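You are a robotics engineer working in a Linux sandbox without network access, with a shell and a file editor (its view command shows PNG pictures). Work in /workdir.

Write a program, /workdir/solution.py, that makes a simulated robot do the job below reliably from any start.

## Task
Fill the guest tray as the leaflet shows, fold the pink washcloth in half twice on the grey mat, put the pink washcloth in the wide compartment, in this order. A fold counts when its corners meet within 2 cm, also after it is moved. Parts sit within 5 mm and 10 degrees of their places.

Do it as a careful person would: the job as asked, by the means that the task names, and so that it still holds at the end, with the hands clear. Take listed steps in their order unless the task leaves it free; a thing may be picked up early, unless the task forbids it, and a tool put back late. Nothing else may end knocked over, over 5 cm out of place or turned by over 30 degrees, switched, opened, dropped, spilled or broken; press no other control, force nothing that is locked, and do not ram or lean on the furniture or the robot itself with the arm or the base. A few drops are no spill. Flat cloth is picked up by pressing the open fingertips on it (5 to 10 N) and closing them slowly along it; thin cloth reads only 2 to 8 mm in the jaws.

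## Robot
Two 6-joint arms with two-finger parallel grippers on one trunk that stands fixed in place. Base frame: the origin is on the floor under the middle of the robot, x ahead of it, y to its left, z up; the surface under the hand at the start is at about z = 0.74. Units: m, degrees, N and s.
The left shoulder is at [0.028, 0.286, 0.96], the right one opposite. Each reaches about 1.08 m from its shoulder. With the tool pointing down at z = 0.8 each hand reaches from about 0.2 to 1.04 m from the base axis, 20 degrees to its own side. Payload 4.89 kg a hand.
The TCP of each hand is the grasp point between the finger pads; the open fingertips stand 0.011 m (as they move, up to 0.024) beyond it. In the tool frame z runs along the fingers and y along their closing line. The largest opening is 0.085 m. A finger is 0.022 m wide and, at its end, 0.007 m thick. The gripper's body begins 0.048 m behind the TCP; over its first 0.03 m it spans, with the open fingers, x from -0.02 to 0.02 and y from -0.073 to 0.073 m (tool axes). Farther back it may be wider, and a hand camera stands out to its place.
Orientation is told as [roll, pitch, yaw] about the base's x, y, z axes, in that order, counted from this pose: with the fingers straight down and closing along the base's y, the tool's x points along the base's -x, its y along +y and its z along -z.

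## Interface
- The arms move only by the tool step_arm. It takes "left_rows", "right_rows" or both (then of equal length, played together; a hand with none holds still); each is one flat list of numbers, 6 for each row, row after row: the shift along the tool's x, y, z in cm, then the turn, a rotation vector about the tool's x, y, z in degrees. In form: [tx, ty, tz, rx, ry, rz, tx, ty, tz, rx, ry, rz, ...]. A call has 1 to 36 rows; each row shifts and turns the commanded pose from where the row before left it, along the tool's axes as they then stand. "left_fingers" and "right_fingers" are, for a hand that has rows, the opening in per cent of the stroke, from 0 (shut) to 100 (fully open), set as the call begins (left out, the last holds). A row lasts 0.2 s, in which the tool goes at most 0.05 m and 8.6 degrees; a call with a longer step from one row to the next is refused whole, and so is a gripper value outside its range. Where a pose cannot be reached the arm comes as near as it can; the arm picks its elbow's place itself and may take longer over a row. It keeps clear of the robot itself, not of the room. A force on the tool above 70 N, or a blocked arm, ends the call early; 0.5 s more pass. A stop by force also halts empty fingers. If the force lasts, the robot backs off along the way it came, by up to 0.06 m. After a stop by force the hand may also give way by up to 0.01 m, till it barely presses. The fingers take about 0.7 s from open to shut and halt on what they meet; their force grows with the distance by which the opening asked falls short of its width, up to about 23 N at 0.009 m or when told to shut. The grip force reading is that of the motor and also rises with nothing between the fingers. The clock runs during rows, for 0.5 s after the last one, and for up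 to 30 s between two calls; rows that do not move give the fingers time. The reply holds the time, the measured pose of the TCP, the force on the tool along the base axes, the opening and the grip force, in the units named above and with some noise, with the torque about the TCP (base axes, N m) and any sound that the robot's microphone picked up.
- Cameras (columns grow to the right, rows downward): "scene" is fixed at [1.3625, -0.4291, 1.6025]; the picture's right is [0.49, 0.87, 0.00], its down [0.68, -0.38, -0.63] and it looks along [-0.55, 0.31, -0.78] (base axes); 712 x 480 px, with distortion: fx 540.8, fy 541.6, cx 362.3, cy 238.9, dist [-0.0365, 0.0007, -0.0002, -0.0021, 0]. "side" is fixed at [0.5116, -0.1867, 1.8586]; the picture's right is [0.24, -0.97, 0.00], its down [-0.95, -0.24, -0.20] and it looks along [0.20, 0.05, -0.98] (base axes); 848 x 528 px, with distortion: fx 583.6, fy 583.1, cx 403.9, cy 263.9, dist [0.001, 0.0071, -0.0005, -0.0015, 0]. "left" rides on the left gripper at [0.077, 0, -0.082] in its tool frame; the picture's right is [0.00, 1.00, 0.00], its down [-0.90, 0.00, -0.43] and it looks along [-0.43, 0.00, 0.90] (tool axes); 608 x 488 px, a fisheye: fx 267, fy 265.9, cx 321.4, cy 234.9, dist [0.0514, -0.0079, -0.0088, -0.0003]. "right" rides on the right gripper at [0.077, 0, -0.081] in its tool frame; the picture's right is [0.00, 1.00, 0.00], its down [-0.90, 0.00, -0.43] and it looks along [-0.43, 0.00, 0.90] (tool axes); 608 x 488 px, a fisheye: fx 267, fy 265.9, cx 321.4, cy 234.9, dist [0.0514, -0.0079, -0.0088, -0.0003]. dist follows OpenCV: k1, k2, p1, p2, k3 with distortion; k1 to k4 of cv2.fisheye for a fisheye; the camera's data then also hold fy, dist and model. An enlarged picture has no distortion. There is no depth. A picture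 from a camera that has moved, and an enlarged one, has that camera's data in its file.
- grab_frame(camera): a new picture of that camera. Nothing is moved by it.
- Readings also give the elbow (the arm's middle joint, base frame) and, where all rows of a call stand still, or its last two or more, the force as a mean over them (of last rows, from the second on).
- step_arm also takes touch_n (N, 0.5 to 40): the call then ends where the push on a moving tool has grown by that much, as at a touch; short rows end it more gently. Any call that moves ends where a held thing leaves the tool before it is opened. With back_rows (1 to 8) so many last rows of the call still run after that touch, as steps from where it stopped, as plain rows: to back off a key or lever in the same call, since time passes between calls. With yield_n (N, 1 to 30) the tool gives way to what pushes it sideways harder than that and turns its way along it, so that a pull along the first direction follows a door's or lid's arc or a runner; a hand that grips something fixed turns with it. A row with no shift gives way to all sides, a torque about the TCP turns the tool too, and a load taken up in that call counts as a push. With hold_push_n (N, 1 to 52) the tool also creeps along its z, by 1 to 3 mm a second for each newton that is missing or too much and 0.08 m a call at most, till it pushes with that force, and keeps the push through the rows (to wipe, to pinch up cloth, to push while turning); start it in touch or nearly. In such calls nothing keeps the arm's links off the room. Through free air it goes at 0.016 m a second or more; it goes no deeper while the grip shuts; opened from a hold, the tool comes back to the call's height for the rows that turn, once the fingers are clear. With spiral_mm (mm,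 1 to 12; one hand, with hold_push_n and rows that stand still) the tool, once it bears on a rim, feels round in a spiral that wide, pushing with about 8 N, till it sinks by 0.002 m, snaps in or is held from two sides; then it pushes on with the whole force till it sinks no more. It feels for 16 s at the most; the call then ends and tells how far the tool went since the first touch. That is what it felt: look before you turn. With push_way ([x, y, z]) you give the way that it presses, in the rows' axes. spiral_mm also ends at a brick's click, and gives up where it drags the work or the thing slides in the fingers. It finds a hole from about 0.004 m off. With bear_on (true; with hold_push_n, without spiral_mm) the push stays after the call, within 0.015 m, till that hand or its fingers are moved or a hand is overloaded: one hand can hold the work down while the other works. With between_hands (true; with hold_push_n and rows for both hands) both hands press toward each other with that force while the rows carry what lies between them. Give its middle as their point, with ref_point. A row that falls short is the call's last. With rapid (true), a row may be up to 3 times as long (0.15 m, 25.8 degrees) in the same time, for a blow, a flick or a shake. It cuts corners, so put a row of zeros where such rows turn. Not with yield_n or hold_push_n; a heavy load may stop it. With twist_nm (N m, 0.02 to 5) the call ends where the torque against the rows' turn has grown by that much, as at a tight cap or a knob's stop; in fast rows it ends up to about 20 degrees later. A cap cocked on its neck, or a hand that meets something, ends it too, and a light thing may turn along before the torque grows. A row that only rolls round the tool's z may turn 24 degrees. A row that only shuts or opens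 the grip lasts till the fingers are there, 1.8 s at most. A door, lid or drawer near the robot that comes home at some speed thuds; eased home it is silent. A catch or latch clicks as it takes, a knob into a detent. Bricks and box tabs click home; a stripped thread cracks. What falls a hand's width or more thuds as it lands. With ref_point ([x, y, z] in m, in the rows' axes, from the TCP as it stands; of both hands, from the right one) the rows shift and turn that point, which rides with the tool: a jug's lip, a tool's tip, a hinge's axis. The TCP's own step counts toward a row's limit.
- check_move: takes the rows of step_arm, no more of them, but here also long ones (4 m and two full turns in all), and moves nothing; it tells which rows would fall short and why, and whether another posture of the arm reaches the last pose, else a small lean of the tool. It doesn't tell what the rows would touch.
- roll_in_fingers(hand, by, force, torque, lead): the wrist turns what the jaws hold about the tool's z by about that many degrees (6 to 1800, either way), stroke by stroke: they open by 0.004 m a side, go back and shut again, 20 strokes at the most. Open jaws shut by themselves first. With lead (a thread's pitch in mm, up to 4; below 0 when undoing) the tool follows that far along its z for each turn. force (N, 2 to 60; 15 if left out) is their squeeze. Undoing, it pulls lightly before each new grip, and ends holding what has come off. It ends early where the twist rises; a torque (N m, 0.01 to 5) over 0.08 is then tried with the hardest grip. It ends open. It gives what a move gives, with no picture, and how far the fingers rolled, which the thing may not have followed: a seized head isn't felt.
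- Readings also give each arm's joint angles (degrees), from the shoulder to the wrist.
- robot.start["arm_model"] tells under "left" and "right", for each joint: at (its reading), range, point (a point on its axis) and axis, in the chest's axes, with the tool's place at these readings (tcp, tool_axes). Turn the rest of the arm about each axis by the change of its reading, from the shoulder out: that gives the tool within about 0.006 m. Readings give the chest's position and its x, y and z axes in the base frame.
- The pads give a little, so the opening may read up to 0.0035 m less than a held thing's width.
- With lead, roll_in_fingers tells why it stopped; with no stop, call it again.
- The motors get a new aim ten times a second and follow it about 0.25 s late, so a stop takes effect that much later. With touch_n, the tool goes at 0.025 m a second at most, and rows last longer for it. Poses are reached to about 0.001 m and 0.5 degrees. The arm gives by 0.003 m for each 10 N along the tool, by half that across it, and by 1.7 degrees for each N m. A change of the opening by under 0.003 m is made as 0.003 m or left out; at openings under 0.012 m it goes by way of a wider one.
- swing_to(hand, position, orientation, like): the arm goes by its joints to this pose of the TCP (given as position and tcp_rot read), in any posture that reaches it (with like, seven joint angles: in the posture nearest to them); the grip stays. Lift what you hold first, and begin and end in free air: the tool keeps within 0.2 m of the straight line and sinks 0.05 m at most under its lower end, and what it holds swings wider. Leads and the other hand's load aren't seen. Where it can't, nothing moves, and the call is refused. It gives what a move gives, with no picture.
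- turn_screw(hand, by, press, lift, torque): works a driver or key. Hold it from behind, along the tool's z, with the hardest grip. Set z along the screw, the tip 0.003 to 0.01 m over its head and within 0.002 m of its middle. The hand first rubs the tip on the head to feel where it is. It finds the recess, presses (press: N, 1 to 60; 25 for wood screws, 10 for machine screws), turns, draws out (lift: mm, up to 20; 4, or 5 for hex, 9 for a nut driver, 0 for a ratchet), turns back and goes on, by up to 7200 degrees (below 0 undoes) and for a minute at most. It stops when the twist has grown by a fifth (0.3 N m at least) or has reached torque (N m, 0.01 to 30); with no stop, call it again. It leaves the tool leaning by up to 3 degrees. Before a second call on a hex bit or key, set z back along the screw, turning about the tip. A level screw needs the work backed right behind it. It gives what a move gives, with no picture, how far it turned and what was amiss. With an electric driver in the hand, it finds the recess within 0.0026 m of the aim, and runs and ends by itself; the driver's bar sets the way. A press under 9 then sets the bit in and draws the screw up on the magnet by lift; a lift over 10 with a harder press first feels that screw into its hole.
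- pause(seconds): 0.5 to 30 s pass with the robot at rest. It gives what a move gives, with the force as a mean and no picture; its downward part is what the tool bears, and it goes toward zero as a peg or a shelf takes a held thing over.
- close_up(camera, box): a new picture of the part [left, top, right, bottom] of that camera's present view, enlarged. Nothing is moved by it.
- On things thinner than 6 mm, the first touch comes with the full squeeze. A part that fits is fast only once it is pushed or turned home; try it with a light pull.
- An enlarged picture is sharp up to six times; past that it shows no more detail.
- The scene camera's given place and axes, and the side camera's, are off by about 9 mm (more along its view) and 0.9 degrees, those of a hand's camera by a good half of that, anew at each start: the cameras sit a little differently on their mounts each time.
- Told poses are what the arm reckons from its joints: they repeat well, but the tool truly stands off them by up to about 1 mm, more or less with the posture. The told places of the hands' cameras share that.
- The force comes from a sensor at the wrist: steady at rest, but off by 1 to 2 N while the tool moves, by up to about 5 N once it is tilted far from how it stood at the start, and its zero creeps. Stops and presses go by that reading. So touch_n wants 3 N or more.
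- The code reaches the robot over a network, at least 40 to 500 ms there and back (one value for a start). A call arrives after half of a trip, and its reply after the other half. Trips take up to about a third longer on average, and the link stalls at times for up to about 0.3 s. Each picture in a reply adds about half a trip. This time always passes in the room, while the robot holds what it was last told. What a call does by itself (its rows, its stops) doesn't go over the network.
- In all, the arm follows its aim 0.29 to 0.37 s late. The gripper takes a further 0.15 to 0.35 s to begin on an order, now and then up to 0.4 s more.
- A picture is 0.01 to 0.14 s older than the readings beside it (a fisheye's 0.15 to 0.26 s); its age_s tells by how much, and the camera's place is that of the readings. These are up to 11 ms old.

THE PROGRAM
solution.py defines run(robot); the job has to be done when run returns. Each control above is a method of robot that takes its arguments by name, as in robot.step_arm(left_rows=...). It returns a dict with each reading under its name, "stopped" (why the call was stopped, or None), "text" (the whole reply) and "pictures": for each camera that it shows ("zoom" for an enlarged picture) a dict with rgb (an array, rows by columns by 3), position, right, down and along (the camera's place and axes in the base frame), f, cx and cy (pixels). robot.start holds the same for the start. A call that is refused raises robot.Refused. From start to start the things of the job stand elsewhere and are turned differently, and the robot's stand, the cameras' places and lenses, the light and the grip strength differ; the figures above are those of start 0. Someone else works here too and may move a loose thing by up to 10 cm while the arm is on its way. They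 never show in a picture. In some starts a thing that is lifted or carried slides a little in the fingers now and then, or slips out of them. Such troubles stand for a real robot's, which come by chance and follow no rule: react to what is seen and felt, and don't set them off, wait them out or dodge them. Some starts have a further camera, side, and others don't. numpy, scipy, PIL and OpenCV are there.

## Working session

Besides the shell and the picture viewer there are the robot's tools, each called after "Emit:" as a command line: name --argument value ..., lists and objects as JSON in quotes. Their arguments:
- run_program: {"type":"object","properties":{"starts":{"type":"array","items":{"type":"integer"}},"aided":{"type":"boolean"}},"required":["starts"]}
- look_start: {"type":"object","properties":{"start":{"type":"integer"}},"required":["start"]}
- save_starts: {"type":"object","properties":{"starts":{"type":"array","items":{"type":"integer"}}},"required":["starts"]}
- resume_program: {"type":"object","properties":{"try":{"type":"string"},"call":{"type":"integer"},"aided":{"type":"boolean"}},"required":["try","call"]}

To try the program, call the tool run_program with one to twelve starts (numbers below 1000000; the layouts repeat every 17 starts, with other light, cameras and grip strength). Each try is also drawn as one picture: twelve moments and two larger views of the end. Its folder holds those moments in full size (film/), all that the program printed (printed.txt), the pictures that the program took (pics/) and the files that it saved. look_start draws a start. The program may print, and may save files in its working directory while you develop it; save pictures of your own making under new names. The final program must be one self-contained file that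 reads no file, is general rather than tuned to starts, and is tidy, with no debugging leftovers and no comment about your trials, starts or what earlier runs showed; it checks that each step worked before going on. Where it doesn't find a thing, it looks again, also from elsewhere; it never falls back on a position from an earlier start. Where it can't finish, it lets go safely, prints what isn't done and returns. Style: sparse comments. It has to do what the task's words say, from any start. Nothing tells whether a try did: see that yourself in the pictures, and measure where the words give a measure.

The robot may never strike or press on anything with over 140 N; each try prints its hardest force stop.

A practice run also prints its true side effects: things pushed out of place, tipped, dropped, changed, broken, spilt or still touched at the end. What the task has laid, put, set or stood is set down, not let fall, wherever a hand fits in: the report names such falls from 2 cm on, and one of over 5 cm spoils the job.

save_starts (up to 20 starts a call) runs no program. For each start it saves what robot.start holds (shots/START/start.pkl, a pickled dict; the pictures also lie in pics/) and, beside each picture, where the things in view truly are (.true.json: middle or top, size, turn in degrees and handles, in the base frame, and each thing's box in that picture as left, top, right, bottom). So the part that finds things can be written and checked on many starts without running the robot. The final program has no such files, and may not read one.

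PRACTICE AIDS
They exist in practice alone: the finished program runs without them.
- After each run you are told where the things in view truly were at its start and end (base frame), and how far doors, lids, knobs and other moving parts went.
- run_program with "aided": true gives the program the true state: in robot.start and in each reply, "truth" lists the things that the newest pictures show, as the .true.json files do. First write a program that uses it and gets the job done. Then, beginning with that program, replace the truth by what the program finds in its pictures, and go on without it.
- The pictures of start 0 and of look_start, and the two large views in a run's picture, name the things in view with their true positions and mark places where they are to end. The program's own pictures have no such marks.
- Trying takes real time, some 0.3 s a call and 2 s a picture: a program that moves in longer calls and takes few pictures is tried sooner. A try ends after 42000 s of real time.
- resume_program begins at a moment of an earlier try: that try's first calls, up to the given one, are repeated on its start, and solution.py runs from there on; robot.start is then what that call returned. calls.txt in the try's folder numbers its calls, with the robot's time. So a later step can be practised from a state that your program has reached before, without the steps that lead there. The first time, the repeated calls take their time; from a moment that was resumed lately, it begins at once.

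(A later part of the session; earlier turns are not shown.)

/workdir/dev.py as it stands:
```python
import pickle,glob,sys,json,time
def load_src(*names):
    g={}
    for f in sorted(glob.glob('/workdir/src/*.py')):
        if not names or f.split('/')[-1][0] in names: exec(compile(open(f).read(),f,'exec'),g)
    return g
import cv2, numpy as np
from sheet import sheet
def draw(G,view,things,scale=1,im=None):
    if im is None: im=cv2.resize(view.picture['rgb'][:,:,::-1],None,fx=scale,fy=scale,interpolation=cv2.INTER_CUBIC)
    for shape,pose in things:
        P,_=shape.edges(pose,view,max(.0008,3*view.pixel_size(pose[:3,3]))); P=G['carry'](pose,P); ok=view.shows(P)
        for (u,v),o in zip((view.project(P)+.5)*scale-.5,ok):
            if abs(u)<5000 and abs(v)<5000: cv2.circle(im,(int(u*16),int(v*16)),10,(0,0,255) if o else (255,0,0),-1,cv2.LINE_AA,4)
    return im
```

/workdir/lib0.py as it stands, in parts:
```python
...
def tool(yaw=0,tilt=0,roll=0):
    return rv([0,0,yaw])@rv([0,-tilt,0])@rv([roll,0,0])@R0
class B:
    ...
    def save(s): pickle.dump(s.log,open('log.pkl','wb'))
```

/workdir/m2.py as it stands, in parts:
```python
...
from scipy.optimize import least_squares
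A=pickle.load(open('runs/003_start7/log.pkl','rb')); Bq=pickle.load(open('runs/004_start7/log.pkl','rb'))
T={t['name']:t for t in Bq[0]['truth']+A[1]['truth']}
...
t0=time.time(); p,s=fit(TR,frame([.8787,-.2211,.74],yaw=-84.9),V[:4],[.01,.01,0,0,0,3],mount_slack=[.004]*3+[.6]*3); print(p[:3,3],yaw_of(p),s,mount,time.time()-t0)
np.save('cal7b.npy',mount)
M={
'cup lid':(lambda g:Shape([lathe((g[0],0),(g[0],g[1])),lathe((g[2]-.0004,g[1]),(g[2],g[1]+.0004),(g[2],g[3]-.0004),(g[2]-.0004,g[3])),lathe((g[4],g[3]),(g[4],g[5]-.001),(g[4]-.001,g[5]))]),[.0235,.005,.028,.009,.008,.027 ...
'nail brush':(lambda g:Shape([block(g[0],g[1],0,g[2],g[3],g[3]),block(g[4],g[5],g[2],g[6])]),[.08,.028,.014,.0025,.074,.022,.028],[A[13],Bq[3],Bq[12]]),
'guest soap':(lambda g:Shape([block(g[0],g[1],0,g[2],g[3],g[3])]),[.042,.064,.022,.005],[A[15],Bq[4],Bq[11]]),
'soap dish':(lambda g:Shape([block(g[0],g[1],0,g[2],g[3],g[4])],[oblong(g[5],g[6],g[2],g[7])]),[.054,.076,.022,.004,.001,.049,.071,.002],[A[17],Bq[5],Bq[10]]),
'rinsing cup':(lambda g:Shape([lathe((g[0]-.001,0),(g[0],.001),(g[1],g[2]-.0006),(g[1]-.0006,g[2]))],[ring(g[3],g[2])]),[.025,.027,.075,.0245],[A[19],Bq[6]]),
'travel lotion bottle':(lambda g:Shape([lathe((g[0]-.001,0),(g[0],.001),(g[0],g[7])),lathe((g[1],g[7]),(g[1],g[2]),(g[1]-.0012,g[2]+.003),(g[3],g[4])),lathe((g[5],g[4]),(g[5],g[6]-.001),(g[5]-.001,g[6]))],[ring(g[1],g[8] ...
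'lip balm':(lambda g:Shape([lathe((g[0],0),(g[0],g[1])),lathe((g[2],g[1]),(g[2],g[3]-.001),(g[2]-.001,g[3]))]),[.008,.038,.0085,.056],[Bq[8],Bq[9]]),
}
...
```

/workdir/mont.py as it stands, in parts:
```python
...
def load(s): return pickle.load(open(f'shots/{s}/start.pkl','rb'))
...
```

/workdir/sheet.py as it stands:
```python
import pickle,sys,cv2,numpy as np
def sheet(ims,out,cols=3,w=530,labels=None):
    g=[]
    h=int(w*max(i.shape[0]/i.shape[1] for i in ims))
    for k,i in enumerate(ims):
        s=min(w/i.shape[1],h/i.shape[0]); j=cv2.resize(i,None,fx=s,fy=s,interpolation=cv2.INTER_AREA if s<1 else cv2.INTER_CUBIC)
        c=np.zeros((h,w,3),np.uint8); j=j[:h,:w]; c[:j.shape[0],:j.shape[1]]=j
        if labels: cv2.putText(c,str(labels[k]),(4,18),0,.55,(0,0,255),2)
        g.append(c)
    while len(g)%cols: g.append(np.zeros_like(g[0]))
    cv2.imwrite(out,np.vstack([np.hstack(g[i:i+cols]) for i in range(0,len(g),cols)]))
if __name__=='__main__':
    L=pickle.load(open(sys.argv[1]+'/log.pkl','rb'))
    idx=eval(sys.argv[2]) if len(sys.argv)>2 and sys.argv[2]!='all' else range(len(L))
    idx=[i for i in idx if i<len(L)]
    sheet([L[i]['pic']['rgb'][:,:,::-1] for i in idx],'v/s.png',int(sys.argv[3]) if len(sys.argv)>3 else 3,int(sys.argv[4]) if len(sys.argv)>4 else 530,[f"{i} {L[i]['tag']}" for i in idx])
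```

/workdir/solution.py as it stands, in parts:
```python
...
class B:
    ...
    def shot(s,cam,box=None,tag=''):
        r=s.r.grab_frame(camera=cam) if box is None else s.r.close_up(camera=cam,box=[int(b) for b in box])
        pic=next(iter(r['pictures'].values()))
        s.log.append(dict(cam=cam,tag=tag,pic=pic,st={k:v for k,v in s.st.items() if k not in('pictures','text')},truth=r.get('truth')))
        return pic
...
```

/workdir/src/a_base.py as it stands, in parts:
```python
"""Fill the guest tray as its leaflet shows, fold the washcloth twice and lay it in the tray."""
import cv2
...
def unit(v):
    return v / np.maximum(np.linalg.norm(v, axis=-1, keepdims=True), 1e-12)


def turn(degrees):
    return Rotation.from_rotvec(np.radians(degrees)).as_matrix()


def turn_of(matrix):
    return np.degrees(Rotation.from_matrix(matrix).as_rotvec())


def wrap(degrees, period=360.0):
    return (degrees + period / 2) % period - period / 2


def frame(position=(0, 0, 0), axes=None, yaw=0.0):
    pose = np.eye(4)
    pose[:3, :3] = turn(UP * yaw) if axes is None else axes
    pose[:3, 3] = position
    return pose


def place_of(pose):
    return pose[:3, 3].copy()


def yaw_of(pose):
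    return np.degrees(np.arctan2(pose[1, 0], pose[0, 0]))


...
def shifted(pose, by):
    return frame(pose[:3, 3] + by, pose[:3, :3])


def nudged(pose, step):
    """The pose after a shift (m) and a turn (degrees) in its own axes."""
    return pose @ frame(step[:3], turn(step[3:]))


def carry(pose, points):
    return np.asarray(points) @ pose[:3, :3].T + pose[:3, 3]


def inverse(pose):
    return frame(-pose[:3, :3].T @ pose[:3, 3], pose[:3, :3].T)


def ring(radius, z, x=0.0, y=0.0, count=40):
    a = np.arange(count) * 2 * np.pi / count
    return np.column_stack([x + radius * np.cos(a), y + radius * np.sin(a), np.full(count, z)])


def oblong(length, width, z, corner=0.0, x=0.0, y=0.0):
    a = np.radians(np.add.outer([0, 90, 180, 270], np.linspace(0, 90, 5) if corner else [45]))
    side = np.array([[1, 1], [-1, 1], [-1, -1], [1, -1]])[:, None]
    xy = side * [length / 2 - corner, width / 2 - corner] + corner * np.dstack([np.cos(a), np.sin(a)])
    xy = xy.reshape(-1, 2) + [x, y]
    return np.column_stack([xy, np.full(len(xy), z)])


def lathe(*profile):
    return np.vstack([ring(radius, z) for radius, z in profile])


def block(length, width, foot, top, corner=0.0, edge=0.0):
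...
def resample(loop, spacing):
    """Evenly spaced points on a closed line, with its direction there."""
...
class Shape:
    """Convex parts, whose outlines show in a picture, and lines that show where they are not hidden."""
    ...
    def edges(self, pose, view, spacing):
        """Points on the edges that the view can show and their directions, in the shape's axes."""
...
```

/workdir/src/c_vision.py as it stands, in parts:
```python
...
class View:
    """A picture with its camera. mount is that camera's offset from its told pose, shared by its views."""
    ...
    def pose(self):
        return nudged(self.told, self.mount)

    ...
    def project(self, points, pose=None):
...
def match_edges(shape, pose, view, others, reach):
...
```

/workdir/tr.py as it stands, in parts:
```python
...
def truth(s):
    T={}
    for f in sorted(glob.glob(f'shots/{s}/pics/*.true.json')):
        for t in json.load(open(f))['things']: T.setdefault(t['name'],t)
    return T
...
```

View /workdir/v/s.png

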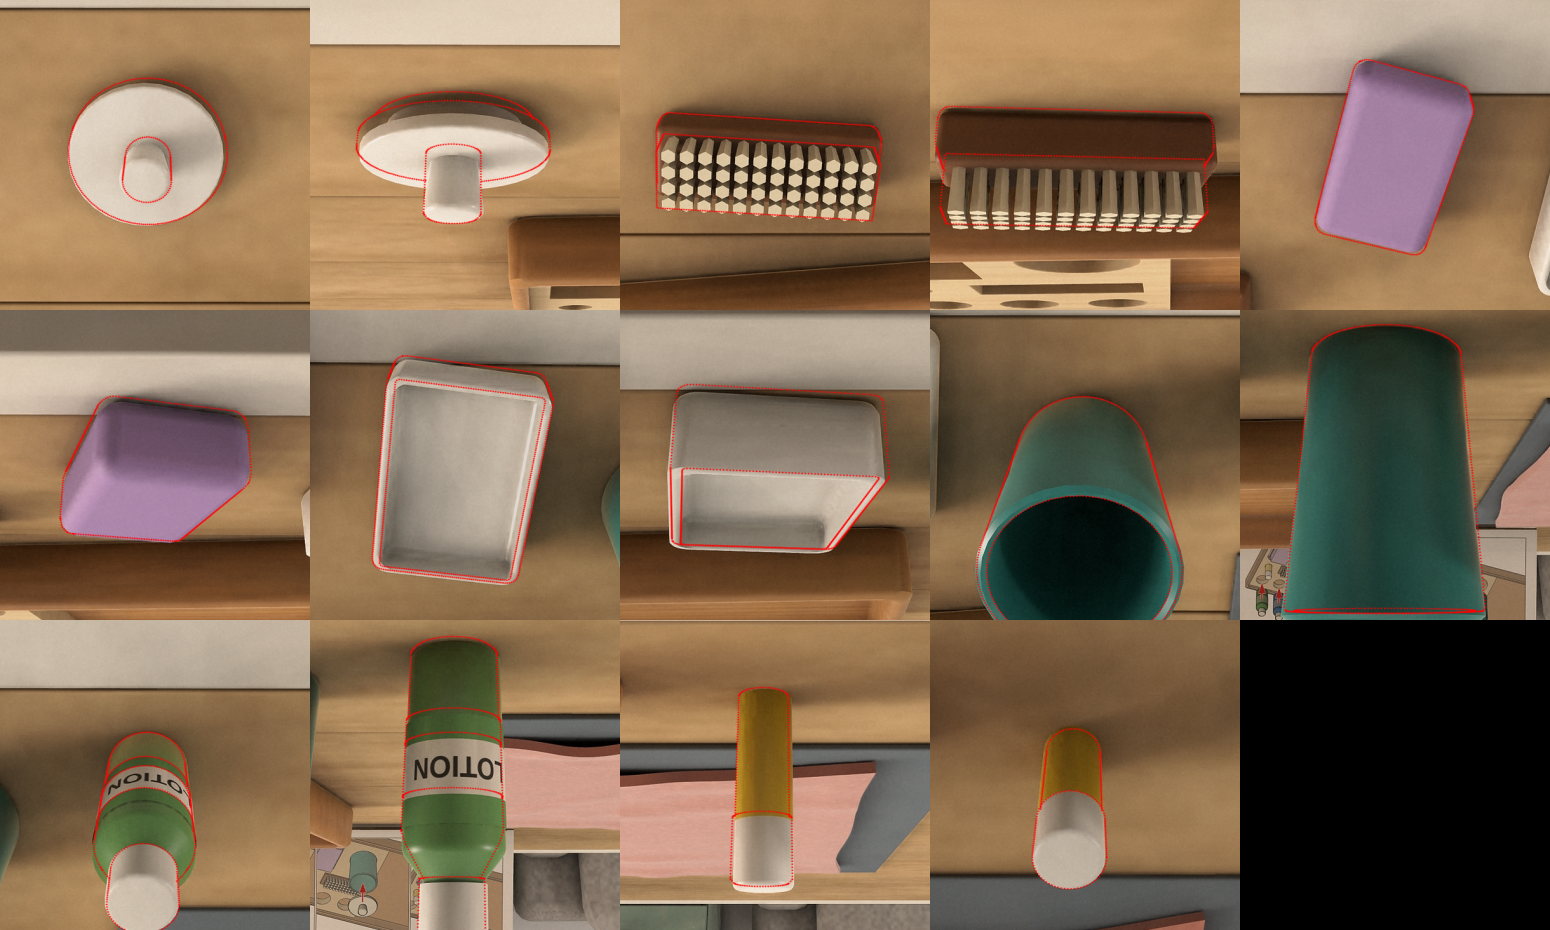

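```bash
cd /workdir; cat > m3.py <<'EOF'
from dev import *
G=load_src('a','c'); globals().update(G)
from scipy.spatial import cKDTree
A=pickle.load(open('runs/003_start7/log.pkl','rb')); Bq=pickle.load(open('runs/004_start7/log.pkl','rb'))
T={t['name']:t for t in Bq[0]['truth']+A[1]['truth']}
mount=np.load('cal7b.npy')
TR=Shape([], [ring(.016,.022,u,.07) for u in(.053,.101,.149)]+[ring(.0095,.022,.151,.018),ring(.026,.022,.063,-.052),oblong(.082,.03,.022,0,.079,.018),oblong(.056,.078,.022,0,.138,-.052)])
M={
'guest tray':(lambda g:TR,[],[A[3],A[5],A[7],A[9]]),
'cup lid':(lambda g:Shape([lathe((g[0],0),(g[0],g[1])),lathe((g[2]-.0004,g[1]),(g[2],g[1]+.0004),(g[2],g[3]-.0004),(g[2]-.0004,g[3])),lathe((g[4],g[3]),(g[4],.026),(g[4]-.001,.027))]),[.0225,.007,.028,.011,.008],[A[11],Bq[2],Bq[13]]),
'nail brush':(lambda g:Shape([block(.08,.028,0,g[0],g[1],g[1]),block(g[2],g[3],g[0],.028)]),[.014,.003,.074,.022],[A[13],Bq[3],Bq[12]]),
'guest soap':(lambda g:Shape([block(.042,.064,0,.022,g[0],g[0])]),[.005],[A[15],Bq[4],Bq[11]]),
'soap dish':(lambda g:Shape([np.vstack([block(g[0],g[1],0,.003,g[2],.001),block(.054,.076,.02,.022,g[2],.0007)])],[oblong(g[3],g[4],.022,.002)]),[.053,.075,.004,.049,.071],[A[17],Bq[5],Bq[10]]),
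'rinsing cup':(lambda g:Shape([lathe((g[0]-.001,0),(g[0],.001),(g[1],.0744),(g[1]-.0006,.075))],[ring(g[2],.075)]),[.025,.027,.0245],[A[19],Bq[6]]),
'travel lotion bottle':(lambda g:Shape([lathe((g[0]-.001,0),(g[0],.001),(g[0],g[5])),lathe((.015,g[5]),(.015,g[1]),(.0138,g[1]+.003),(g[2],g[3])),lathe((g[4],g[3]),(g[4],.081),(g[4]-.001,.082))],[ring(.015,g[6]),ring(.015,g[7])]),[.0145,.055,.008,.067,.009,.023,.030,.045],[A[21],Bq[7]]),
'lip balm':(lambda g:Shape([lathe((g[0],0),(g[0],g[1])),lathe((.0085,g[1]),(.0085,.055),(.0075,.056))]),[.008,.038],[Bq[8],Bq[9]]),
}
O=[]; x=list(mount); sg=[.004]*3+[.6]*3; x0=[0]*6
for n,(mk,g0,L) in M.items():
    c=T[n]['centre']; k=len(x); new=[c[0]+.0005,c[1]+.0005,.741,T[n]['yaw']]+g0; x+=new; x0+=new[:2]+[.74]+new[3:]; sg+=[.003,.003,.001,1 if n[:4] in('nail','gues','soap') else 1e-3]+[.002]*len(g0)
    O.append((n,mk,slice(k,len(x)),[View(l['pic'],mount) for l in L]))
x=np.array(x,float); sg=np.array(sg); x0=np.array(x0,float)
for it,reach in enumerate([.003,.002,.0015,.001,.001,.0007,.0007]):
    H=np.diag(1/sg**2); b=(x-x0)/sg**2; rep=[]
    for n,mk,sl,V in O:
        mount[:]=x[:6]; y=x[sl]; sh=mk(y[4:]); p=frame(y[:3],yaw=y[3]); Ms=[match_edges(sh,p,v,(),reach) for v in V]
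        def res(x):
            mount[:]=x[:6]; y=x[sl]; sh=mk(y[4:]); p=frame(y[:3],yaw=y[3]); r=[]
            for v,(P,px,nn,_) in zip(V,Ms):
                Q,_=sh.edges(p,v,.0002); Q=Q[cKDTree(Q).query(P)[1]]
                r.append(((v.project(carry(p,Q))-px)*nn).sum(1))
            return np.concatenate(r)
        r=res(x); idx=list(range(6))+list(range(sl.start,sl.stop)); J=np.zeros((len(r),len(x)))
        for k in idx:
            d=np.zeros(len(x)); d[k]=sg[k]*.05; J[:,k]=(res(x+d)-res(x-d))/(2*d[k])
        s=max(.5,1.5*np.median(abs(r))); w=1/(1+(r/s)**2)**1.5; H+=J.T@(J*w[:,None]); b+=J.T@(r*w); rep.append(round(float(np.median(abs(r))),2))
    x-=np.linalg.solve(H,b); print(rep,x[:3]*1e3,x[3:6])
mount[:]=x[:6]; ims=[]
for n,mk,sl,V in O:
    y=x[sl]; print(n,(y[4:]*1e3).round(2),y[:4].round(4),T[n]['centre'],T[n]['yaw'])
    if n!='guest tray': ims+=[draw(G,v,[(mk(y[4:]),frame(y[:3],yaw=y[3]))])[60:-60,60:-60] for v in V[:2]]
sheet(ims,'v/s.png',5,310); np.save('cal7c.npy',mount)
EOF
time python3 m3.py
```

```text
[0.7, 2.67, 2.2, 1.84, 2.43, 2.58, 2.41, 3.75] [ 4.67650525 -2.34581167  2.86956878] [ 0.70180263 -0.283667   -0.04177749]
[0.48, 1.37, 1.38, 1.27, 1.75, 1.95, 1.55, 1.6] [ 4.41310398 -2.43077049  3.10338158] [ 0.67079396 -0.24705826 -0.03462992]
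[0.46, 0.95, 1.05, 0.98, 1.24, 1.62, 1.32, 1.66] [ 4.18457059 -2.52233928  3.19584411] [ 0.63627254 -0.20493914 -0.0100751 ]
[0.46, 0.75, 0.9, 0.86, 0.98, 1.48, 1.13, 1.47] [ 3.9829636  -2.6040356   3.21617442] [ 6.06666876e-01 -1.60020271e-01  9.76349960e-06]
[0.45, 0.65, 0.84, 0.8, 0.93, 1.41, 0.92, 1.47] [ 3.75895314 -2.6442759   3.2372136 ] [ 0.59162328 -0.10677147  0.0023171 ]
[0.45, 0.51, 0.72, 0.78, 0.83, 1.21, 0.76, 1.35] [ 3.54741175 -2.61765619  3.20343971] [ 0.59139044 -0.05462995  0.00106386]
[0.43, 0.47, 0.67, 0.75, 0.76, 1.12, 0.62, 1.22] [ 3.370125   -2.56934874  3.16743695] [ 0.59720237 -0.01012077 -0.0135215 ]
guest tray [] [  0.8789  -0.2196   0.7398 -85.1273] [0.878, -0.219, 0.754] -85.0
cup lid [21.05  6.36 27.9  10.94  7.99] [  0.6874  -0.4345   0.7411 -22.    ] [0.687, -0.434, 0.753] -22.0
nail brush [13.8   1.98 73.34 21.8 ] [  0.7249  -0.2862   0.7407 -94.1261] [0.724, -0.286, 0.754] -94.0
guest soap [5.42] [   0.6567   -0.1867    0.7408 -105.9135] [0.656, -0.187, 0.751] -106.0
soap dish [52.74 74.58  5.17 48.4  70.45] [  0.6731  -0.1006   0.7413 -97.2983] [0.673, -0.101, 0.751] -97.0
rinsing cup [24.39 27.43 24.62] [ 6.883e-01 -2.130e-02  7.406e-01 -8.300e+01] [0.688, -0.022, 0.778] -83.0
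travel lotion bottle [14.76 55.22  7.93 67.82  9.34 23.62 31.02 46.25] [ 6.655e-01  5.290e-02  7.416e-01 -9.900e+01] [0.666, 0.053, 0.781] -99.0
lip balm [ 8.33 37.84] [ 0.6871  0.268   0.7412 94.    ] [0.686, 0.269, 0.768] 94.0
real	0m21.617s
user	0m38.571s
sys	0m2.345s
```

```bash
cd /workdir; python3 - <<'EOF'
s=open('m3.py').read()
s=s.replace("""Q,_=sh.edges(p,v,.0002); Q=Q[cKDTree(Q).query(P)[1]]
                r.append(((v.project(carry(p,Q))-px)*nn).sum(1))""","""Q,W=sh.edges(p,v,.0002); k=cKDTree(Q).query(P)[1]; Q,W=Q[k],W[k]
                W0=P-Q; Q=Q+W*(W0*W).sum(1)[:,None]
                r.append(((v.project(carry(p,Q))-px)*nn).sum(1))""")
s=s.replace("d[k]=sg[k]*.05; J[:,k]=(res(x+d)-res(x-d))/(2*d[k])","d[k]=sg[k]*.01; a=(res(x+d)-r)/d[k]; c=(r-res(x-d))/d[k]; J[:,k]=np.where(abs(a)<abs(c),a,c)")
s=s.replace("[.003,.002,.0015,.001,.001,.0007,.0007]","[.003,.003,.002,.002,.0015,.001,.001,.0007,.0007,.0007]")
open('m3.py','w').write(s)
EOF
time python3 m3.py
```

```text
[0.7, 2.67, 2.2, 1.83, 2.43, 2.58, 2.41, 3.75] [ 4.69005792 -2.34673774  2.93698935] [ 0.70266809 -0.28598285 -0.04065748]
[0.48, 1.44, 1.97, 1.31, 1.98, 2.01, 1.68, 1.66] [ 4.48017768 -2.5323037   3.15221857] [ 0.65804739 -0.26550654 -0.0314787 ]
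[0.47, 1.0, 1.38, 0.99, 1.32, 1.67, 1.43, 1.67] [ 4.28508104 -2.55742467  3.22267553] [ 0.63501804 -0.23417263  0.00722966]
[0.47, 0.81, 1.17, 0.86, 1.06, 1.51, 1.17, 1.55] [ 4.06995886 -2.61149185  3.21804758] [ 0.60898998 -0.18754187  0.03337849]
[0.47, 0.66, 1.06, 0.81, 0.95, 1.38, 0.91, 1.44] [ 3.85055148 -2.62086262  3.23077515] [ 0.59992957 -0.13448092  0.04047522]
[0.44, 0.57, 0.96, 0.8, 0.89, 1.23, 0.7, 1.26] [ 3.6178913  -2.58120854  3.2012726 ] [ 0.60279033 -0.07654688  0.02471286]
[0.43, 0.53, 0.91, 0.77, 0.82, 1.15, 0.65, 1.2] [ 3.43386864 -2.53602008  3.18347259] [ 0.60846192 -0.03013353  0.0137521 ]
[0.42, 0.46, 0.81, 0.71, 0.68, 1.09, 0.57, 1.1] [ 3.29197186 -2.52644481  3.16951401] [0.60678114 0.00648635 0.00133392]
[0.43, 0.46, 0.74, 0.71, 0.64, 1.06, 0.57, 1.07] [ 3.20706002 -2.49375368  3.15790601] [ 0.61110576  0.02788008 -0.00721228]
[0.42, 0.47, 0.67, 0.72, 0.58, 1.03, 0.57, 1.04] [ 3.14384679 -2.48168853  3.14681014] [ 0.60972356  0.04263935 -0.01325527]
guest tray [] [  0.8789  -0.2196   0.7398 -85.1135] [0.878, -0.219, 0.754] -85.0
cup lid [20.99  6.36 27.91 10.94  8.01] [  0.6874  -0.4344   0.7412 -22.    ] [0.687, -0.434, 0.753] -22.0
nail brush [13.66  1.83 71.17 21.74] [  0.7249  -0.2862   0.7408 -94.1008] [0.724, -0.286, 0.754] -94.0
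guest soap [5.45] [   0.6567   -0.1867    0.7408 -105.8869] [0.656, -0.187, 0.751] -106.0
soap dish [52.8  74.56  5.05 48.39 70.44] [  0.6732  -0.1005   0.7413 -97.292 ] [0.673, -0.101, 0.751] -97.0
rinsing cup [24.37 27.51 24.59] [ 6.883e-01 -2.130e-02  7.406e-01 -8.300e+01] [0.688, -0.022, 0.778] -83.0
travel lotion bottle [14.78 56.13  8.3  67.81  9.31 23.69 31.02 46.25] [ 6.655e-01  5.280e-02  7.417e-01 -9.900e+01] [0.666, 0.053, 0.781] -99.0
lip balm [ 8.29 37.84] [ 0.6871  0.2679  0.7413 94.    ] [0.686, 0.269, 0.768] 94.0
real	0m29.290s
user	0m53.035s
sys	0m3.092s
```

```bash
cd /workdir
cat > src/b_things.py <<'EOF'


# ---------------------------------------------------------------- the things

class Body:
    """A thing's shape, and its bulk as prisms (length, width, corner, foot, top, x, y) to keep clear of."""

    def __init__(self, name, shape, bulk):
        self.name, self.shape, self.bulk = name, shape, [tuple(b) + (0, 0)[len(b) - 5:] for b in bulk]
        self.height = max(b[4] for b in bulk)
        self.skin = np.vstack([
            resample(oblong(length, width, z, corner, x, y), 0.008)[0]
            for length, width, corner, foot, top, x, y in self.bulk for z in np.linspace(foot, top, 3)])

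    def gap(self, pose, points):
        local = carry(inverse(pose), points)
        least = np.inf
        for length, width, corner, foot, top, x, y in self.bulk:
            q = np.abs(local[:, :2] - [x, y]) - [length / 2 - corner, width / 2 - corner]
            side = np.hypot(*np.maximum(q, 0).T) + np.minimum(q.max(axis=1), 0) - corner
            end = np.maximum(foot - local[:, 2], local[:, 2] - top)
            gaps = np.hypot(np.maximum(side, 0), np.maximum(end, 0)) + np.minimum(np.maximum(side, end), 0)
            least = min(least, gaps.min())
        return least


class Part(Body):
    """A thing that goes into the tray.

    seat: its place in the tray's axes; entry: how far above that it first meets its hole.
    holds: (height of the fingertips, width there), best first; across: the yaw of its closing line if not round.
    """

    def __init__(self, name, shape, bulk, seat, entry, holds, across=None):
        super().__init__(name, shape, bulk)
        self.seat, self.entry, self.holds, self.across = frame(seat), entry, holds, across
        self.middle = UP * self.height / 2


def column(width, foot, top):
    return width, width, width / 2, foot, top


FLOOR, INSERT_TOP, RIM = 0.006, 0.022, 0.028
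WELL = INSERT_TOP - FLOOR


def bottle(name, along):
    shape = Shape([lathe((0.0137, 0), (0.0147, 0.001), (0.0147, 0.0237)),
                   lathe((0.015, 0.0237), (0.015, 0.056), (0.0138, 0.059), (0.0082, 0.0678)),
                   lathe((0.0093, 0.0678), (0.0093, 0.081), (0.0083, 0.082))],
                  [ring(0.015, 0.031), ring(0.015, 0.0462)])
    return Part(name, shape, [column(0.030, 0, 0.061), column(0.019, 0.061, 0.082)], (along, 0.070, FLOOR), WELL,
                [(0.036, 0.030), (0.044, 0.030), (0.068, 0.0186)])


BRUSH = Part("nail brush", Shape([block(0.080, 0.028, 0, 0.014, 0.002, 0.002), block(0.0735, 0.022, 0.014, 0.028)]),
             [(0.080, 0.028, 0.002, 0, 0.028)], (0.079, 0.018, FLOOR), WELL, [(0.0172, 0.025)], across=90)
DISH = Part("soap dish", Shape([np.vstack([block(0.053, 0.075, 0, 0.003, 0.005, 0.001),
                                           block(0.054, 0.076, 0.020, 0.022, 0.005, 0.0007)])],
                               [oblong(0.0484, 0.0704, 0.022, 0.002)]),
            [(0.054, 0.076, 0.005, 0, 0.022)], (0.138, -0.052, FLOOR), WELL, [(0.0135, 0.054)], across=0)
SOAP = Part("guest soap", Shape([block(0.042, 0.064, 0, 0.022, 0.0055, 0.0055)]),
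            [(0.042, 0.064, 0.005, 0, 0.022)], (0.138, -0.052, FLOOR + 0.010), 0.012, [(0.010, 0.042)], across=0)
BALM = Part("lip balm", Shape([lathe((0.0083, 0), (0.0083, 0.0378)),
                               lathe((0.0085, 0.0378), (0.0085, 0.055), (0.0075, 0.056))]),
            [column(0.017, 0, 0.056)], (0.151, 0.018, FLOOR), WELL, [(0.032, 0.017), (0.042, 0.017)])
CUP = Part("rinsing cup", Shape([lathe((0.0234, 0), (0.0244, 0.001), (0.0274, 0.0744), (0.0268, 0.075))],
                                [ring(0.0246, 0.075)]),
           [column(0.055, 0, 0.075)], (0.063, -0.052, FLOOR), WELL, [(0.048, 0.054), (0.058, 0.054)])
LID = Part("cup lid", Shape([lathe((0.021, 0), (0.021, 0.0064)),
                             lathe((0.0276, 0.0064), (0.028, 0.0068), (0.028, 0.0106), (0.0276, 0.011)),
                             lathe((0.008, 0.011), (0.008, 0.026), (0.007, 0.027))]),
           [column(0.056, 0, 0.011), column(0.016, 0.011, 0.027)], (0.063, -0.052, FLOOR + 0.069), 0.006,
           [(0.013, 0.016)])
SHAMPOO = bottle("shampoo bottle", 0.053)
CONDITIONER = bottle("conditioner bottle", 0.101)
LOTION = bottle("lotion bottle", 0.149)
LEAFLET_ORDER = [BRUSH, DISH, SOAP, BALM, CUP, LID, LOTION, CONDITIONER, SHAMPOO]

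HOLES = [ring(0.016, INSERT_TOP, *p.seat[:2, 3]) for p in (SHAMPOO, CONDITIONER, LOTION)] + [
    ring(0.0095, INSERT_TOP, *BALM.seat[:2, 3]), ring(0.026, INSERT_TOP, *CUP.seat[:2, 3]),
    oblong(0.082, 0.030, INSERT_TOP, 0, *BRUSH.seat[:2, 3]), oblong(0.056, 0.078, INSERT_TOP, 0, *DISH.seat[:2, 3])]
INSERT_MIDDLE = vec(0.101, 0, INSERT_TOP)
COMPARTMENT_MIDDLE = vec(-0.076, 0, FLOOR)
TRAY = Body("guest tray", Shape(lines=HOLES), [
    (0.370, 0.214, 0, 0, FLOOR), (0.152, 0.2, 0, 0, INSERT_TOP, 0.101, 0),
    (0.370, 0.008, 0, 0, RIM, 0, 0.103), (0.370, 0.008, 0, 0, RIM, 0, -0.103),
    (0.008, 0.214, 0, 0, RIM, 0.181, 0), (0.008, 0.214, 0, 0, RIM, -0.181, 0)])
MAT_SIDE, MAT_TOP = 0.308, 0.003
MAT = Body("grey mat", Shape([block(MAT_SIDE, MAT_SIDE, 0, MAT_TOP)]), [(MAT_SIDE, MAT_SIDE, 0, 0, MAT_TOP)])


# ---------------------------------------------------------------- the robot's build

STROKE = 0.085
DOWN = np.diag([-1.0, 1.0, -1.0])
SIDE = {"left": 1, "right": -1}


def shoulder(hand):
    return vec(0.06, 0.42 * SIDE[hand], 0.96)


def tool_axes(yaw=0.0, tilt=0.0):
    """Fingers down, turned by yaw, then tilted about their closing line away from the camera's side."""
    return turn(UP * yaw) @ turn([0, -tilt, 0]) @ DOWN


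def posture(hand, pose):
    """Distance from shoulder to wrist and the last joint's angle, for a pose of the tool."""
    wrist = place_of(pose) - 0.2421 * pose[:3, 2] - shoulder(hand)
    heading = np.arctan2(wrist[1], wrist[0]) + SIDE[hand] * np.arcsin(min(0.134 / np.hypot(*wrist[:2]), 1))
    across = vec(-np.sin(heading), np.cos(heading), 0)
    link = unit(np.cross(pose[:3, 2], across))
    forearm = wrist - 0.1 * link
    span = np.linalg.norm(forearm - across * (across @ forearm))
    return span, np.degrees(np.arctan2(link @ -pose[:3, 1], link @ -pose[:3, 0]))


def reachable(hand, pose, spare=0.0):
    span, roll = posture(hand, pose)
    return 0.3 < span < 0.810 - spare and abs(roll) < 168


def tip_length(opening):
    """How far the fingertips stand beyond the TCP."""
    return np.sqrt(0.0575 ** 2 - (opening / 2 - 0.0057) ** 2) - 0.033


def finger_boxes(opening):
    inner, tip = opening / 2, tip_length(opening)
    one = [((-0.011, 0.011), (inner, inner + 0.0075), (tip - 0.038, tip)),
           ((-0.008, 0.008), (inner, inner + 0.014), (tip - 0.038, tip - 0.008)),
           ((-0.0195, 0.0195), (inner, inner + 0.016), (tip - 0.056, tip - 0.038)),
           ((-0.014, 0.014), (inner, inner + 0.032), (tip - 0.060, tip - 0.042)),
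           ((-0.020, 0.020), (0, max(inner + 0.032, 0.068)), (-0.095, tip - 0.060))]
    return one + [(xs, (-ys[1], -ys[0]), zs) for xs, ys, zs in one]


WRIST_BOXES = [((-0.054, 0.04), (-0.04, 0.04), (-0.16, -0.076)), ((0.04, 0.103), (-0.016, 0.016), (-0.115, -0.075))]


def hand_skin(opening):
    """Points on the gripper, its wrist and its camera, in the tool's axes."""
    return np.vstack([box(*(np.linspace(a, b, 2 + int((b - a) / 0.016)) for a, b in spans))
                      for spans in finger_boxes(opening) + WRIST_BOXES])
EOF
cat > m4.py <<'EOF'
from dev import *
G=load_src('a','b','c'); globals().update(G)
Bq=pickle.load(open('runs/004_start7/log.pkl','rb')); A=pickle.load(open('runs/003_start7/log.pkl','rb')); mount=np.load('cal7c.npy')
def tp(st,h): return frame(st[h+'_position'],Rotation.from_euler('xyz',st[h+'_tcp_rot'],degrees=True).as_matrix()@DOWN)
ims=[]
for l in Bq[:2]:
    v=View(l['pic'],mount); p=tp(l['st'],'left'); w=l['st']['left_opening']
    ims.append(draw(G,v,[(Shape([box(*b)]),p) for b in finger_boxes(w)+WRIST_BOXES]))
l=A[2]; v=View(l['pic'],mount); ims.append(draw(G,v,[(Shape([box(*b) for b in finger_boxes(.085)]),tp(l['st'],'right'))]))
sheet(ims,'v/s.png',3,530)
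for l in Bq[:13:2]+A[2:10:2]:
  for h in SIDE:
    s,r=posture(h,tp(l['st'],h)); q=l['st'][h+'_joint angles']; print(h,round(s,3),round(np.sqrt(.425**2+.392**2+2*.425*.392*np.cos(np.radians(q[3]))),3),round(r,1),q[6],end=' | ')
  print()
print(len(hand_skin(.04)))
EOF
python3 m4.py
```

```text
left 0.438 0.438 -1.9 -1.8 | right 0.352 0.352 68.9 -69.0 | 
left 0.386 0.386 -48.4 -48.3 | right 0.293 0.292 17.9 -17.9 | 
left 0.386 0.386 -48.4 -48.3 | right 0.332 0.332 -11.8 11.8 | 
left 0.386 0.386 -48.3 -48.3 | right 0.461 0.461 -26.4 26.3 | 
left 0.386 0.386 -48.3 -48.3 | right 0.692 0.692 -44.6 44.7 | 
left 0.386 0.386 -48.3 -48.3 | right 0.595 0.595 63.7 -63.7 | 
left 0.386 0.386 -48.3 -48.3 | right 0.584 0.584 79.9 -79.9 | 
left 0.495 0.496 13.5 13.5 | right 0.74 0.74 2.3 -2.3 | 
left 0.496 0.496 13.5 13.5 | right 0.73 0.73 62.2 -62.2 | 
left 0.496 0.496 13.5 13.5 | right 0.73 0.73 -57.5 57.5 | 
left 0.496 0.496 13.5 13.5 | right 0.696 0.696 -1.3 1.3 | 
891
```

View /workdir/v/s.png

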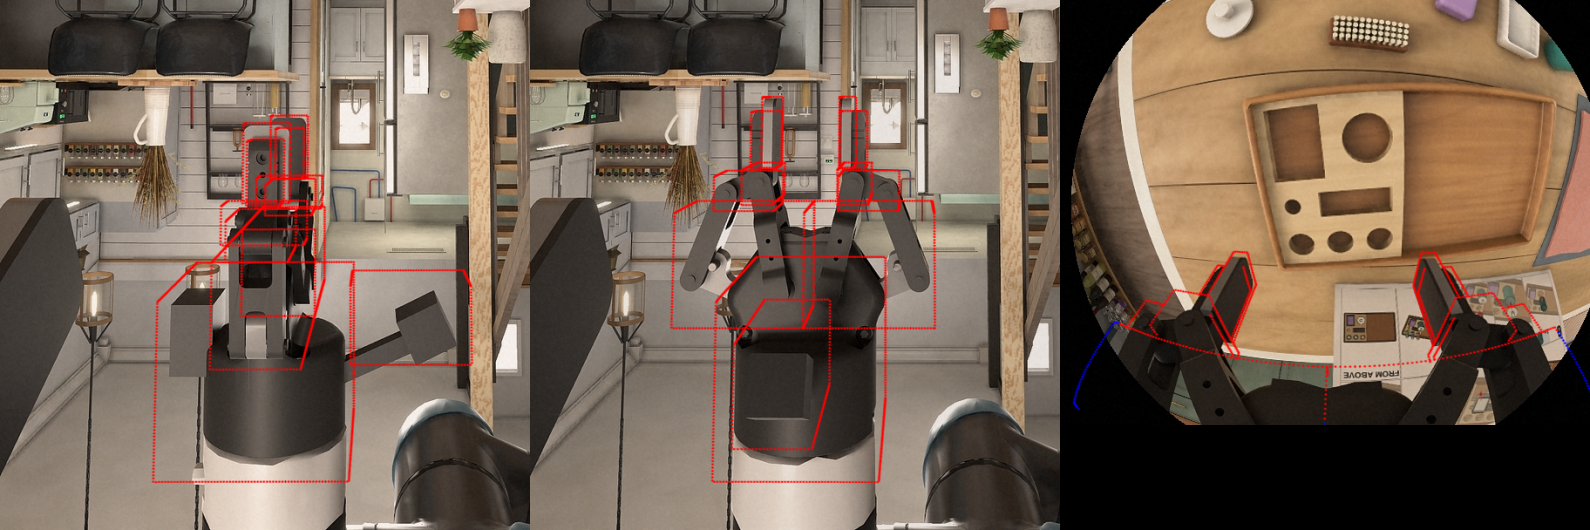

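```bash
cd /workdir; cat > src/e_rig.py <<'EOF'


# ---------------------------------------------------------------- moving and looking

LENS = vec(0.077, 0, -0.082)
LENS_AXES = np.array([[0, 1, 0], [-0.902, 0, -0.431], [-0.431, 0, 0.902]]).T


def lean_and_yaw(pose):
    axis = np.cross(-UP, pose[:3, 2])
    lean = unit(axis) * np.degrees(np.arctan2(np.linalg.norm(axis), -pose[2, 2]))
    return lean, yaw_of(turn(-lean) @ pose[:3, :3] @ DOWN)


def line(hand, start, end, step=0.045):
    """Poses from start to end, easing in and out, turning the way the last joint allows."""
    (lean0, yaw0), (lean1, yaw1) = lean_and_yaw(start), lean_and_yaw(end)
    roll = posture(hand, end)[1] - posture(hand, start)[1]
    swing = roll + wrap(yaw1 - yaw0 - roll)
    shift = place_of(end) - place_of(start)
    rows = max(np.linalg.norm(shift) / step, (abs(swing) + np.linalg.norm(lean1 - lean0)) / 8)
    count = int(np.ceil(rows)) + 2 if rows > 0.25 else 1
    pace = np.minimum(np.minimum(np.arange(1, count + 1), np.arange(count, 0, -1)), 3)
    return [frame(place_of(start) + s * shift, turn(lean0 + s * (lean1 - lean0)) @ tool_axes(yaw0 + s * swing))
            for s in np.cumsum(pace) / pace.sum()]


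def viewpoint(target, distance, yaw=0.0, tilt=0.0):
    """The tool's pose from which its camera has the target in sight, clear of the fingers."""
    axes = tool_axes(yaw, tilt)
    return frame(target - axes @ (LENS + distance * unit(vec(-0.3, 0, 1))), axes)


class Rig:
    def __init__(self, robot):
        self.robot, self.now = robot, robot.start
        self.mounts = {hand: np.zeros(6) for hand in SIDE}

    def pose(self, hand):
        angles = Rotation.from_euler("xyz", self.now[hand + "_tcp_rot"], degrees=True)
        return frame(self.now[hand + "_position"], angles.as_matrix() @ DOWN)

    def opening(self, hand):
        return self.now[hand + "_opening"]

    def play(self, paths, openings=None, **options):
        """Run the hands through their poses together; gives the reason if that was cut short."""
        count = max(len(path) for path in paths.values())
        for first in range(0, count, 36):
            call = dict(options)
            for hand, path in paths.items():
                last, rows = path[first - 1 if first <= len(path) else -1] if first else self.pose(hand), []
                for k in range(first, min(first + 36, count)):
                    pose = path[min(k, len(path) - 1)]
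                    step = inverse(last) @ pose
                    rows += vec(100 * place_of(step), turn_of(step[:3, :3])).round(4).tolist()
                    last = pose
                call[hand + "_rows"] = rows
                if openings and hand in openings:
                    call[hand + "_fingers"] = float(np.clip(100 * openings[hand] / STROKE, 0, 100))
            self.now = self.robot.step_arm(**call)
            if self.now["stopped"]:
                return self.now["stopped"]
        return None

    def move(self, routes, step=0.045, openings=None, **options):
        """Go through each hand's waypoints and come to rest."""
        paths = {}
        for hand, route in routes.items():
            path = [self.pose(hand)]
            for pose in route:
                path += line(hand, path[-1], pose, step)
            paths[hand] = path[1:] + path[-1:]
        return self.play(paths, openings, **options)

    def grip(self, openings):
        return self.play({hand: [self.pose(hand)] for hand in openings}, openings)

    def look(self, hand, around=None):
        """A picture from the hand's camera; enlarged to hold the given points, if there are any."""
        tool = self.pose(hand)
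        cover = [(Shape([box(*spans) for spans in finger_boxes(self.opening(hand))]), tool)]
        if around is None:
            return View(self.robot.grab_frame(camera=hand)["pictures"][hand], self.mounts[hand], cover)
        wide = View(self.robot.start["pictures"][hand], self.mounts[hand])
        pixels = wide.project(around, nudged(tool @ frame(LENS, LENS_AXES), self.mounts[hand]))
        middle, half = (pixels.max(axis=0) + pixels.min(axis=0)) / 2, np.maximum(np.ptp(pixels, axis=0) / 2 + 8, 50)
        corners = np.clip([middle - half, middle + half], 0, [wide.width - 1, wide.height - 1])
        reply = self.robot.close_up(camera=hand, box=[int(c) for c in corners.ravel()])
        return View(reply["pictures"]["zoom"], self.mounts[hand], cover)
EOF
cat > dbg.py <<'EOF'


# ---- development harness
import pickle, time
class Spy:
    def __init__(s,robot):
        s.r=robot; s.start=robot.start; s.Refused=robot.Refused; s.log=[]; s.st=robot.start; s.truth={}; s.tag=''; s.n=0; s.t0=time.time(); s.note(robot.start)
    def note(s,r):
        for t in r.get('truth') or []: s.truth[t['name'].replace('travel ','')]=t
    def __getattr__(s,name):
        def f(**kw):
            r=getattr(s.r,name)(**kw); s.note(r); s.n+=1
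            if 't' in r: s.st=r
            if r.get('stopped'): print('   [%d] stopped:'%s.n,r['stopped'])
            for p in (r.get('pictures') or {}).values():
                s.log.append(dict(cam=kw.get('camera'),tag=s.tag,n=s.n,pic=p,st={k:v for k,v in s.st.items() if k not in('pictures','text','truth','arm_model')},truth=r.get('truth')))
            return r
        return f
    def tpose(s,name):
        t=s.truth[name]
        if 'top' in t: return frame(t['top'][:2]+[TABLE_Z],yaw=t['yaw'])
        return frame(t['centre'][:2]+[t['foot_top_z'][0]],yaw=t['yaw'])
    def aim(s,cam,pt,half,tag=''):
        c=s.cams[cam] if hasattr(s,'cams') and 'cams' in s.__dict__ else s.start['pictures'][cam]
        d=np.array(pt)-c['position']; z=d@c['along']; u=c['cx']+c['f']*(d@c['right'])/z; v=c['cy']+c['f']*(d@c['down'])/z
        w=c['f']*half/z; H,W=c['rgb'].shape[:2]; s.tag=tag
        return s.close_up(camera=cam,box=[int(x) for x in (max(0,u-w*W/H),max(0,v-w),min(W,u+w*W/H),min(H,v+w))])
    def save(s):
        pickle.dump(s.log,open('log.pkl','wb')); print('real %.0f s, calls %d'%(time.time()-s.t0,s.n))
EOF
cat > e3.py <<'EOF'

def run(robot):
    spy=Spy(robot); rig=Rig(spy)
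    def high(y): return frame((.78,y,1.05),tool_axes())
    for yr,yl in ((-.38,.12),(-.12,.38)):
        rig.move({'right':[high(yr)],'left':[high(yl)]}); spy.tag='survey'; rig.look('right'); rig.look('left')
        print(place_of(rig.pose('right'))-place_of(high(yr)),place_of(rig.pose('left'))-place_of(high(yl)))
    tray=spy.tpose('guest tray'); mat=spy.tpose('grey mat')
    park={'left':frame((.5,.5,1.0),tool_axes()),'right':frame((.5,-.5,1.0),tool_axes())}
    for hand,other,target,dist in (('right','left',carry(tray,INSERT_MIDDLE),.25),('left','right',place_of(mat),.30)):
        heading=np.degrees(np.arctan2(*(target-shoulder(hand))[1::-1]))
        for yaw,tilt in ((-65,-5),(0,25),(65,-5)):
            for back in np.arange(0,.2,.01):
                p=shifted(viewpoint(target,dist,heading+yaw,tilt),-back*turn(UP*heading)[:,0])
                if reachable(hand,p,.02): break
            rig.move({hand:[p],other:[park[other]]}); spy.tag='cal'
            print(hand,back,place_of(p).round(3),(place_of(rig.pose(hand))-place_of(p)).round(4),turn_of(rig.pose(hand)[:3,:3].T@p[:3,:3]).round(2))
            rig.look(hand)
            if hand=='right': rig.look(hand,carry(tray,oblong(.16,.2,INSERT_TOP,0,.101,0)))
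    print(spy.st['t']); spy.save()
EOF
cat > mk.sh <<'EOF'
#!/bin/bash
# mk.sh extra.py... : sources + harness + experiment
cat src/[a-x]_*.py dbg.py "$@" > solution.py; python3 -c "compile(open('solution.py').read(),'s','exec')"
EOF
chmod +x mk.sh; ./mk.sh e3.py
```

```text
(no output)
```

Emit:
run_program --starts '[15,11]' --aided true

```text
start 15: the program ran to its end; ended at 36 s after 21 calls; force stops 0; side effects: none; picture: runs/005_start15/film.png
truly, at the start (base frame, m): guest tray middle [0.92, -0.279, 0.754], turned 72.0 degrees; travel shampoo bottle middle [0.729, 0.423, 0.781], turned 114.0 degrees; travel conditioner bottle middle [0.676, 0.025, 0.781], turned -174.0 degrees; travel lotion bottle middle [0.695, 0.109, 0.781], turned -60.0 degrees; nail brush middle [0.673, -0.188, 0.754], turned 99.0 degrees; lip balm middle [0.743, 0.283, 0.768], turned -9.0 degrees; rinsing cup middle [0.668, -0.06, 0.778], turned 173.0 degrees; soap dish middle [0.869, 0.019, 0.751], turned -14.0 degrees; guest soap middle [0.742, 0.01, 0.751], turned 92.0 degrees; cup lid middle [0.708, -0.374, 0.753], turned 121.0 degrees; pink washcloth middle [0.947, 0.233, 0.746], its own corners [[0.804, 0.359, 0.746], [0.819, 0.1, 0.746], [1.081, 0.111, 0.746], [1.066, 0.371, 0.746]], 100% lying open; grey mat top [0.935, 0.245, 0.743], turned -90.0 degrees; wide compartment top [0.897, -0.352, 0.746], turned 72.0 degrees
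truly, at the end (base frame, m): guest tray middle [0.92, -0.279, 0.754], turned 72.0 degrees; travel shampoo bottle middle [0.729, 0.423, 0.781], turned 114.0 degrees; travel conditioner bottle middle [0.676, 0.025, 0.781], turned -174.0 degrees; travel lotion bottle middle [0.695, 0.109, 0.781], turned -60.0 degrees; nail brush middle [0.673, -0.188, 0.754], turned 99.0 degrees; lip balm middle [0.743, 0.283, 0.768], turned -9.0 degrees; rinsing cup middle [0.668, -0.06, 0.778], turned 173.0 degrees; soap dish middle [0.869, 0.019, 0.751], turned -14.0 degrees; guest soap middle [0.742, 0.01, 0.751], turned 92.0 degrees; cup lid middle [0.708, -0.374, 0.753], turned 121.0 degrees; pink washcloth middle [0.947, 0.233, 0.746], its own corners [[0.804, 0.359, 0.746], [0.819, 0.1, 0.746], [1.081, 0.111, 0.746], [1.066, 0.371, 0.746]], 100% lying open; grey mat top [0.935, 0.245, 0.743], turned -90.0 degrees; wide compartment top [0.897, -0.352, 0.746], turned 72.0 degrees
[-1.e-04 -1.e-04  0.e+00] [ 0.     -0.0004 -0.0002]
[1.e-04 1.e-04 3.e-04] [ 0.0003  0.0004 -0.0005]
right 0.07 [ 0.896 -0.215  0.918] [0.0001 0.0002 0.0001] [ 0.1 -0.   0. ]
right 0.0 [ 0.891 -0.199  0.907] [ 0.0001 -0.0004 -0.0001] [-0.06 -0.1   0.09]
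right 0.07 [ 0.887 -0.182  0.918] [-0.0002  0.0007  0.0002] [-0.1 -0.1  0. ]
left 0.04 [0.898 0.244 0.945] [ 0.0002 -0.0004  0.0003] [-0.1   0.    0.01]
left 0.0 [0.842 0.264 0.922] [ 0.0004 -0.0001  0.0002] [ 0.09 -0.    0.19]
left 0.04 [0.901 0.26  0.945] [-0.0003 -0.0005 -0.0002] [-0.08  0.4  -0.29]
35.2
real 135 s, calls 21

start 11: the program ran to its end; ended at 28 s after 21 calls; force stops 0; side effects: none; picture: runs/005_start11/film.png
truly, at the start (base frame, m): guest tray middle [0.905, -0.27, 0.754], turned -88.0 degrees; travel shampoo bottle middle [0.679, 0.103, 0.781], turned -65.0 degrees; travel conditioner bottle middle [0.65, 0.287, 0.781], turned -128.0 degrees; travel lotion bottle middle [0.745, -0.063, 0.781], turned -41.0 degrees; nail brush middle [0.717, -0.271, 0.754], turned -12.0 degrees; lip balm middle [0.81, 0.331, 0.768], turned 123.0 degrees; rinsing cup middle [0.671, -0.069, 0.778], turned -78.0 degrees; soap dish middle [0.703, -0.178, 0.751], turned 54.0 degrees; guest soap middle [0.701, -0.455, 0.751], turned 116.0 degrees; cup lid middle [0.693, -0.366, 0.753], turned 86.0 degrees; pink washcloth middle [0.892, 0.155, 0.746], its own corners [[0.752, 0.285, 0.746], [0.76, 0.025, 0.746], [1.023, 0.03, 0.746], [1.014, 0.289, 0.746]], 100% lying open; grey mat top [0.885, 0.145, 0.743], turned -90.0 degrees; wide compartment top [0.903, -0.194, 0.746], turned -88.0 degrees
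truly, at the end (base frame, m): guest tray middle [0.905, -0.27, 0.754], turned -88.0 degrees; travel shampoo bottle middle [0.679, 0.103, 0.781], turned -65.0 degrees; travel conditioner bottle middle [0.65, 0.287, 0.781], turned -128.0 degrees; travel lotion bottle middle [0.745, -0.063, 0.781], turned -41.0 degrees; nail brush middle [0.717, -0.271, 0.754], turned -12.0 degrees; lip balm middle [0.81, 0.331, 0.768], turned 123.0 degrees; rinsing cup middle [0.671, -0.069, 0.778], turned -78.0 degrees; soap dish middle [0.703, -0.178, 0.751], turned 54.0 degrees; guest soap middle [0.701, -0.455, 0.751], turned 116.0 degrees; cup lid middle [0.693, -0.366, 0.753], turned 86.0 degrees; pink washcloth middle [0.892, 0.155, 0.746], its own corners [[0.752, 0.285, 0.746], [0.76, 0.025, 0.746], [1.023, 0.03, 0.746], [1.014, 0.289, 0.746]], 100% lying open; grey mat top [0.885, 0.145, 0.743], turned -90.0 degrees; wide compartment top [0.903, -0.194, 0.746], turned -88.0 degrees
[ 0.0003 -0.0004 -0.0003] [ 1.e-04  2.e-04 -2.e-04]
[-0.0005  0.0004  0.0008] [ 0.e+00  1.e-04 -4.e-04]
right 0.0 [ 0.917 -0.388  0.918] [ 0.0004 -0.0003 -0.0013] [ 0.   -0.2  -0.01]
right 0.0 [ 0.847 -0.375  0.907] [-0.0008 -0.0002  0.0008] [ 0.11  0.   -0.19]
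right 0.0 [ 0.915 -0.353  0.918] [ 0.0002  0.0005 -0.0006] [-0.2  -0.4  -0.01]
left 0.02 [0.867 0.143 0.945] [-0.0001 -0.0005 -0.0003] [ 0.01 -0.   -0.16]
left 0.0 [0.795 0.175 0.922] [ 0.0004 -0.0001  0.0014] [ 0.11 -0.    0.03]
left 0.02 [0.872 0.158 0.945] [-0.0006 -0.0002 -0.0015] [ 0.02  0.   -0.26]
28.3
real 117 s, calls 21
```

```bash
cd /workdir; ls runs; python3 sheet.py runs/*_start15 all 5 320
```

```text
002_start7
003_start7
004_start7
005_start11
005_start15
```

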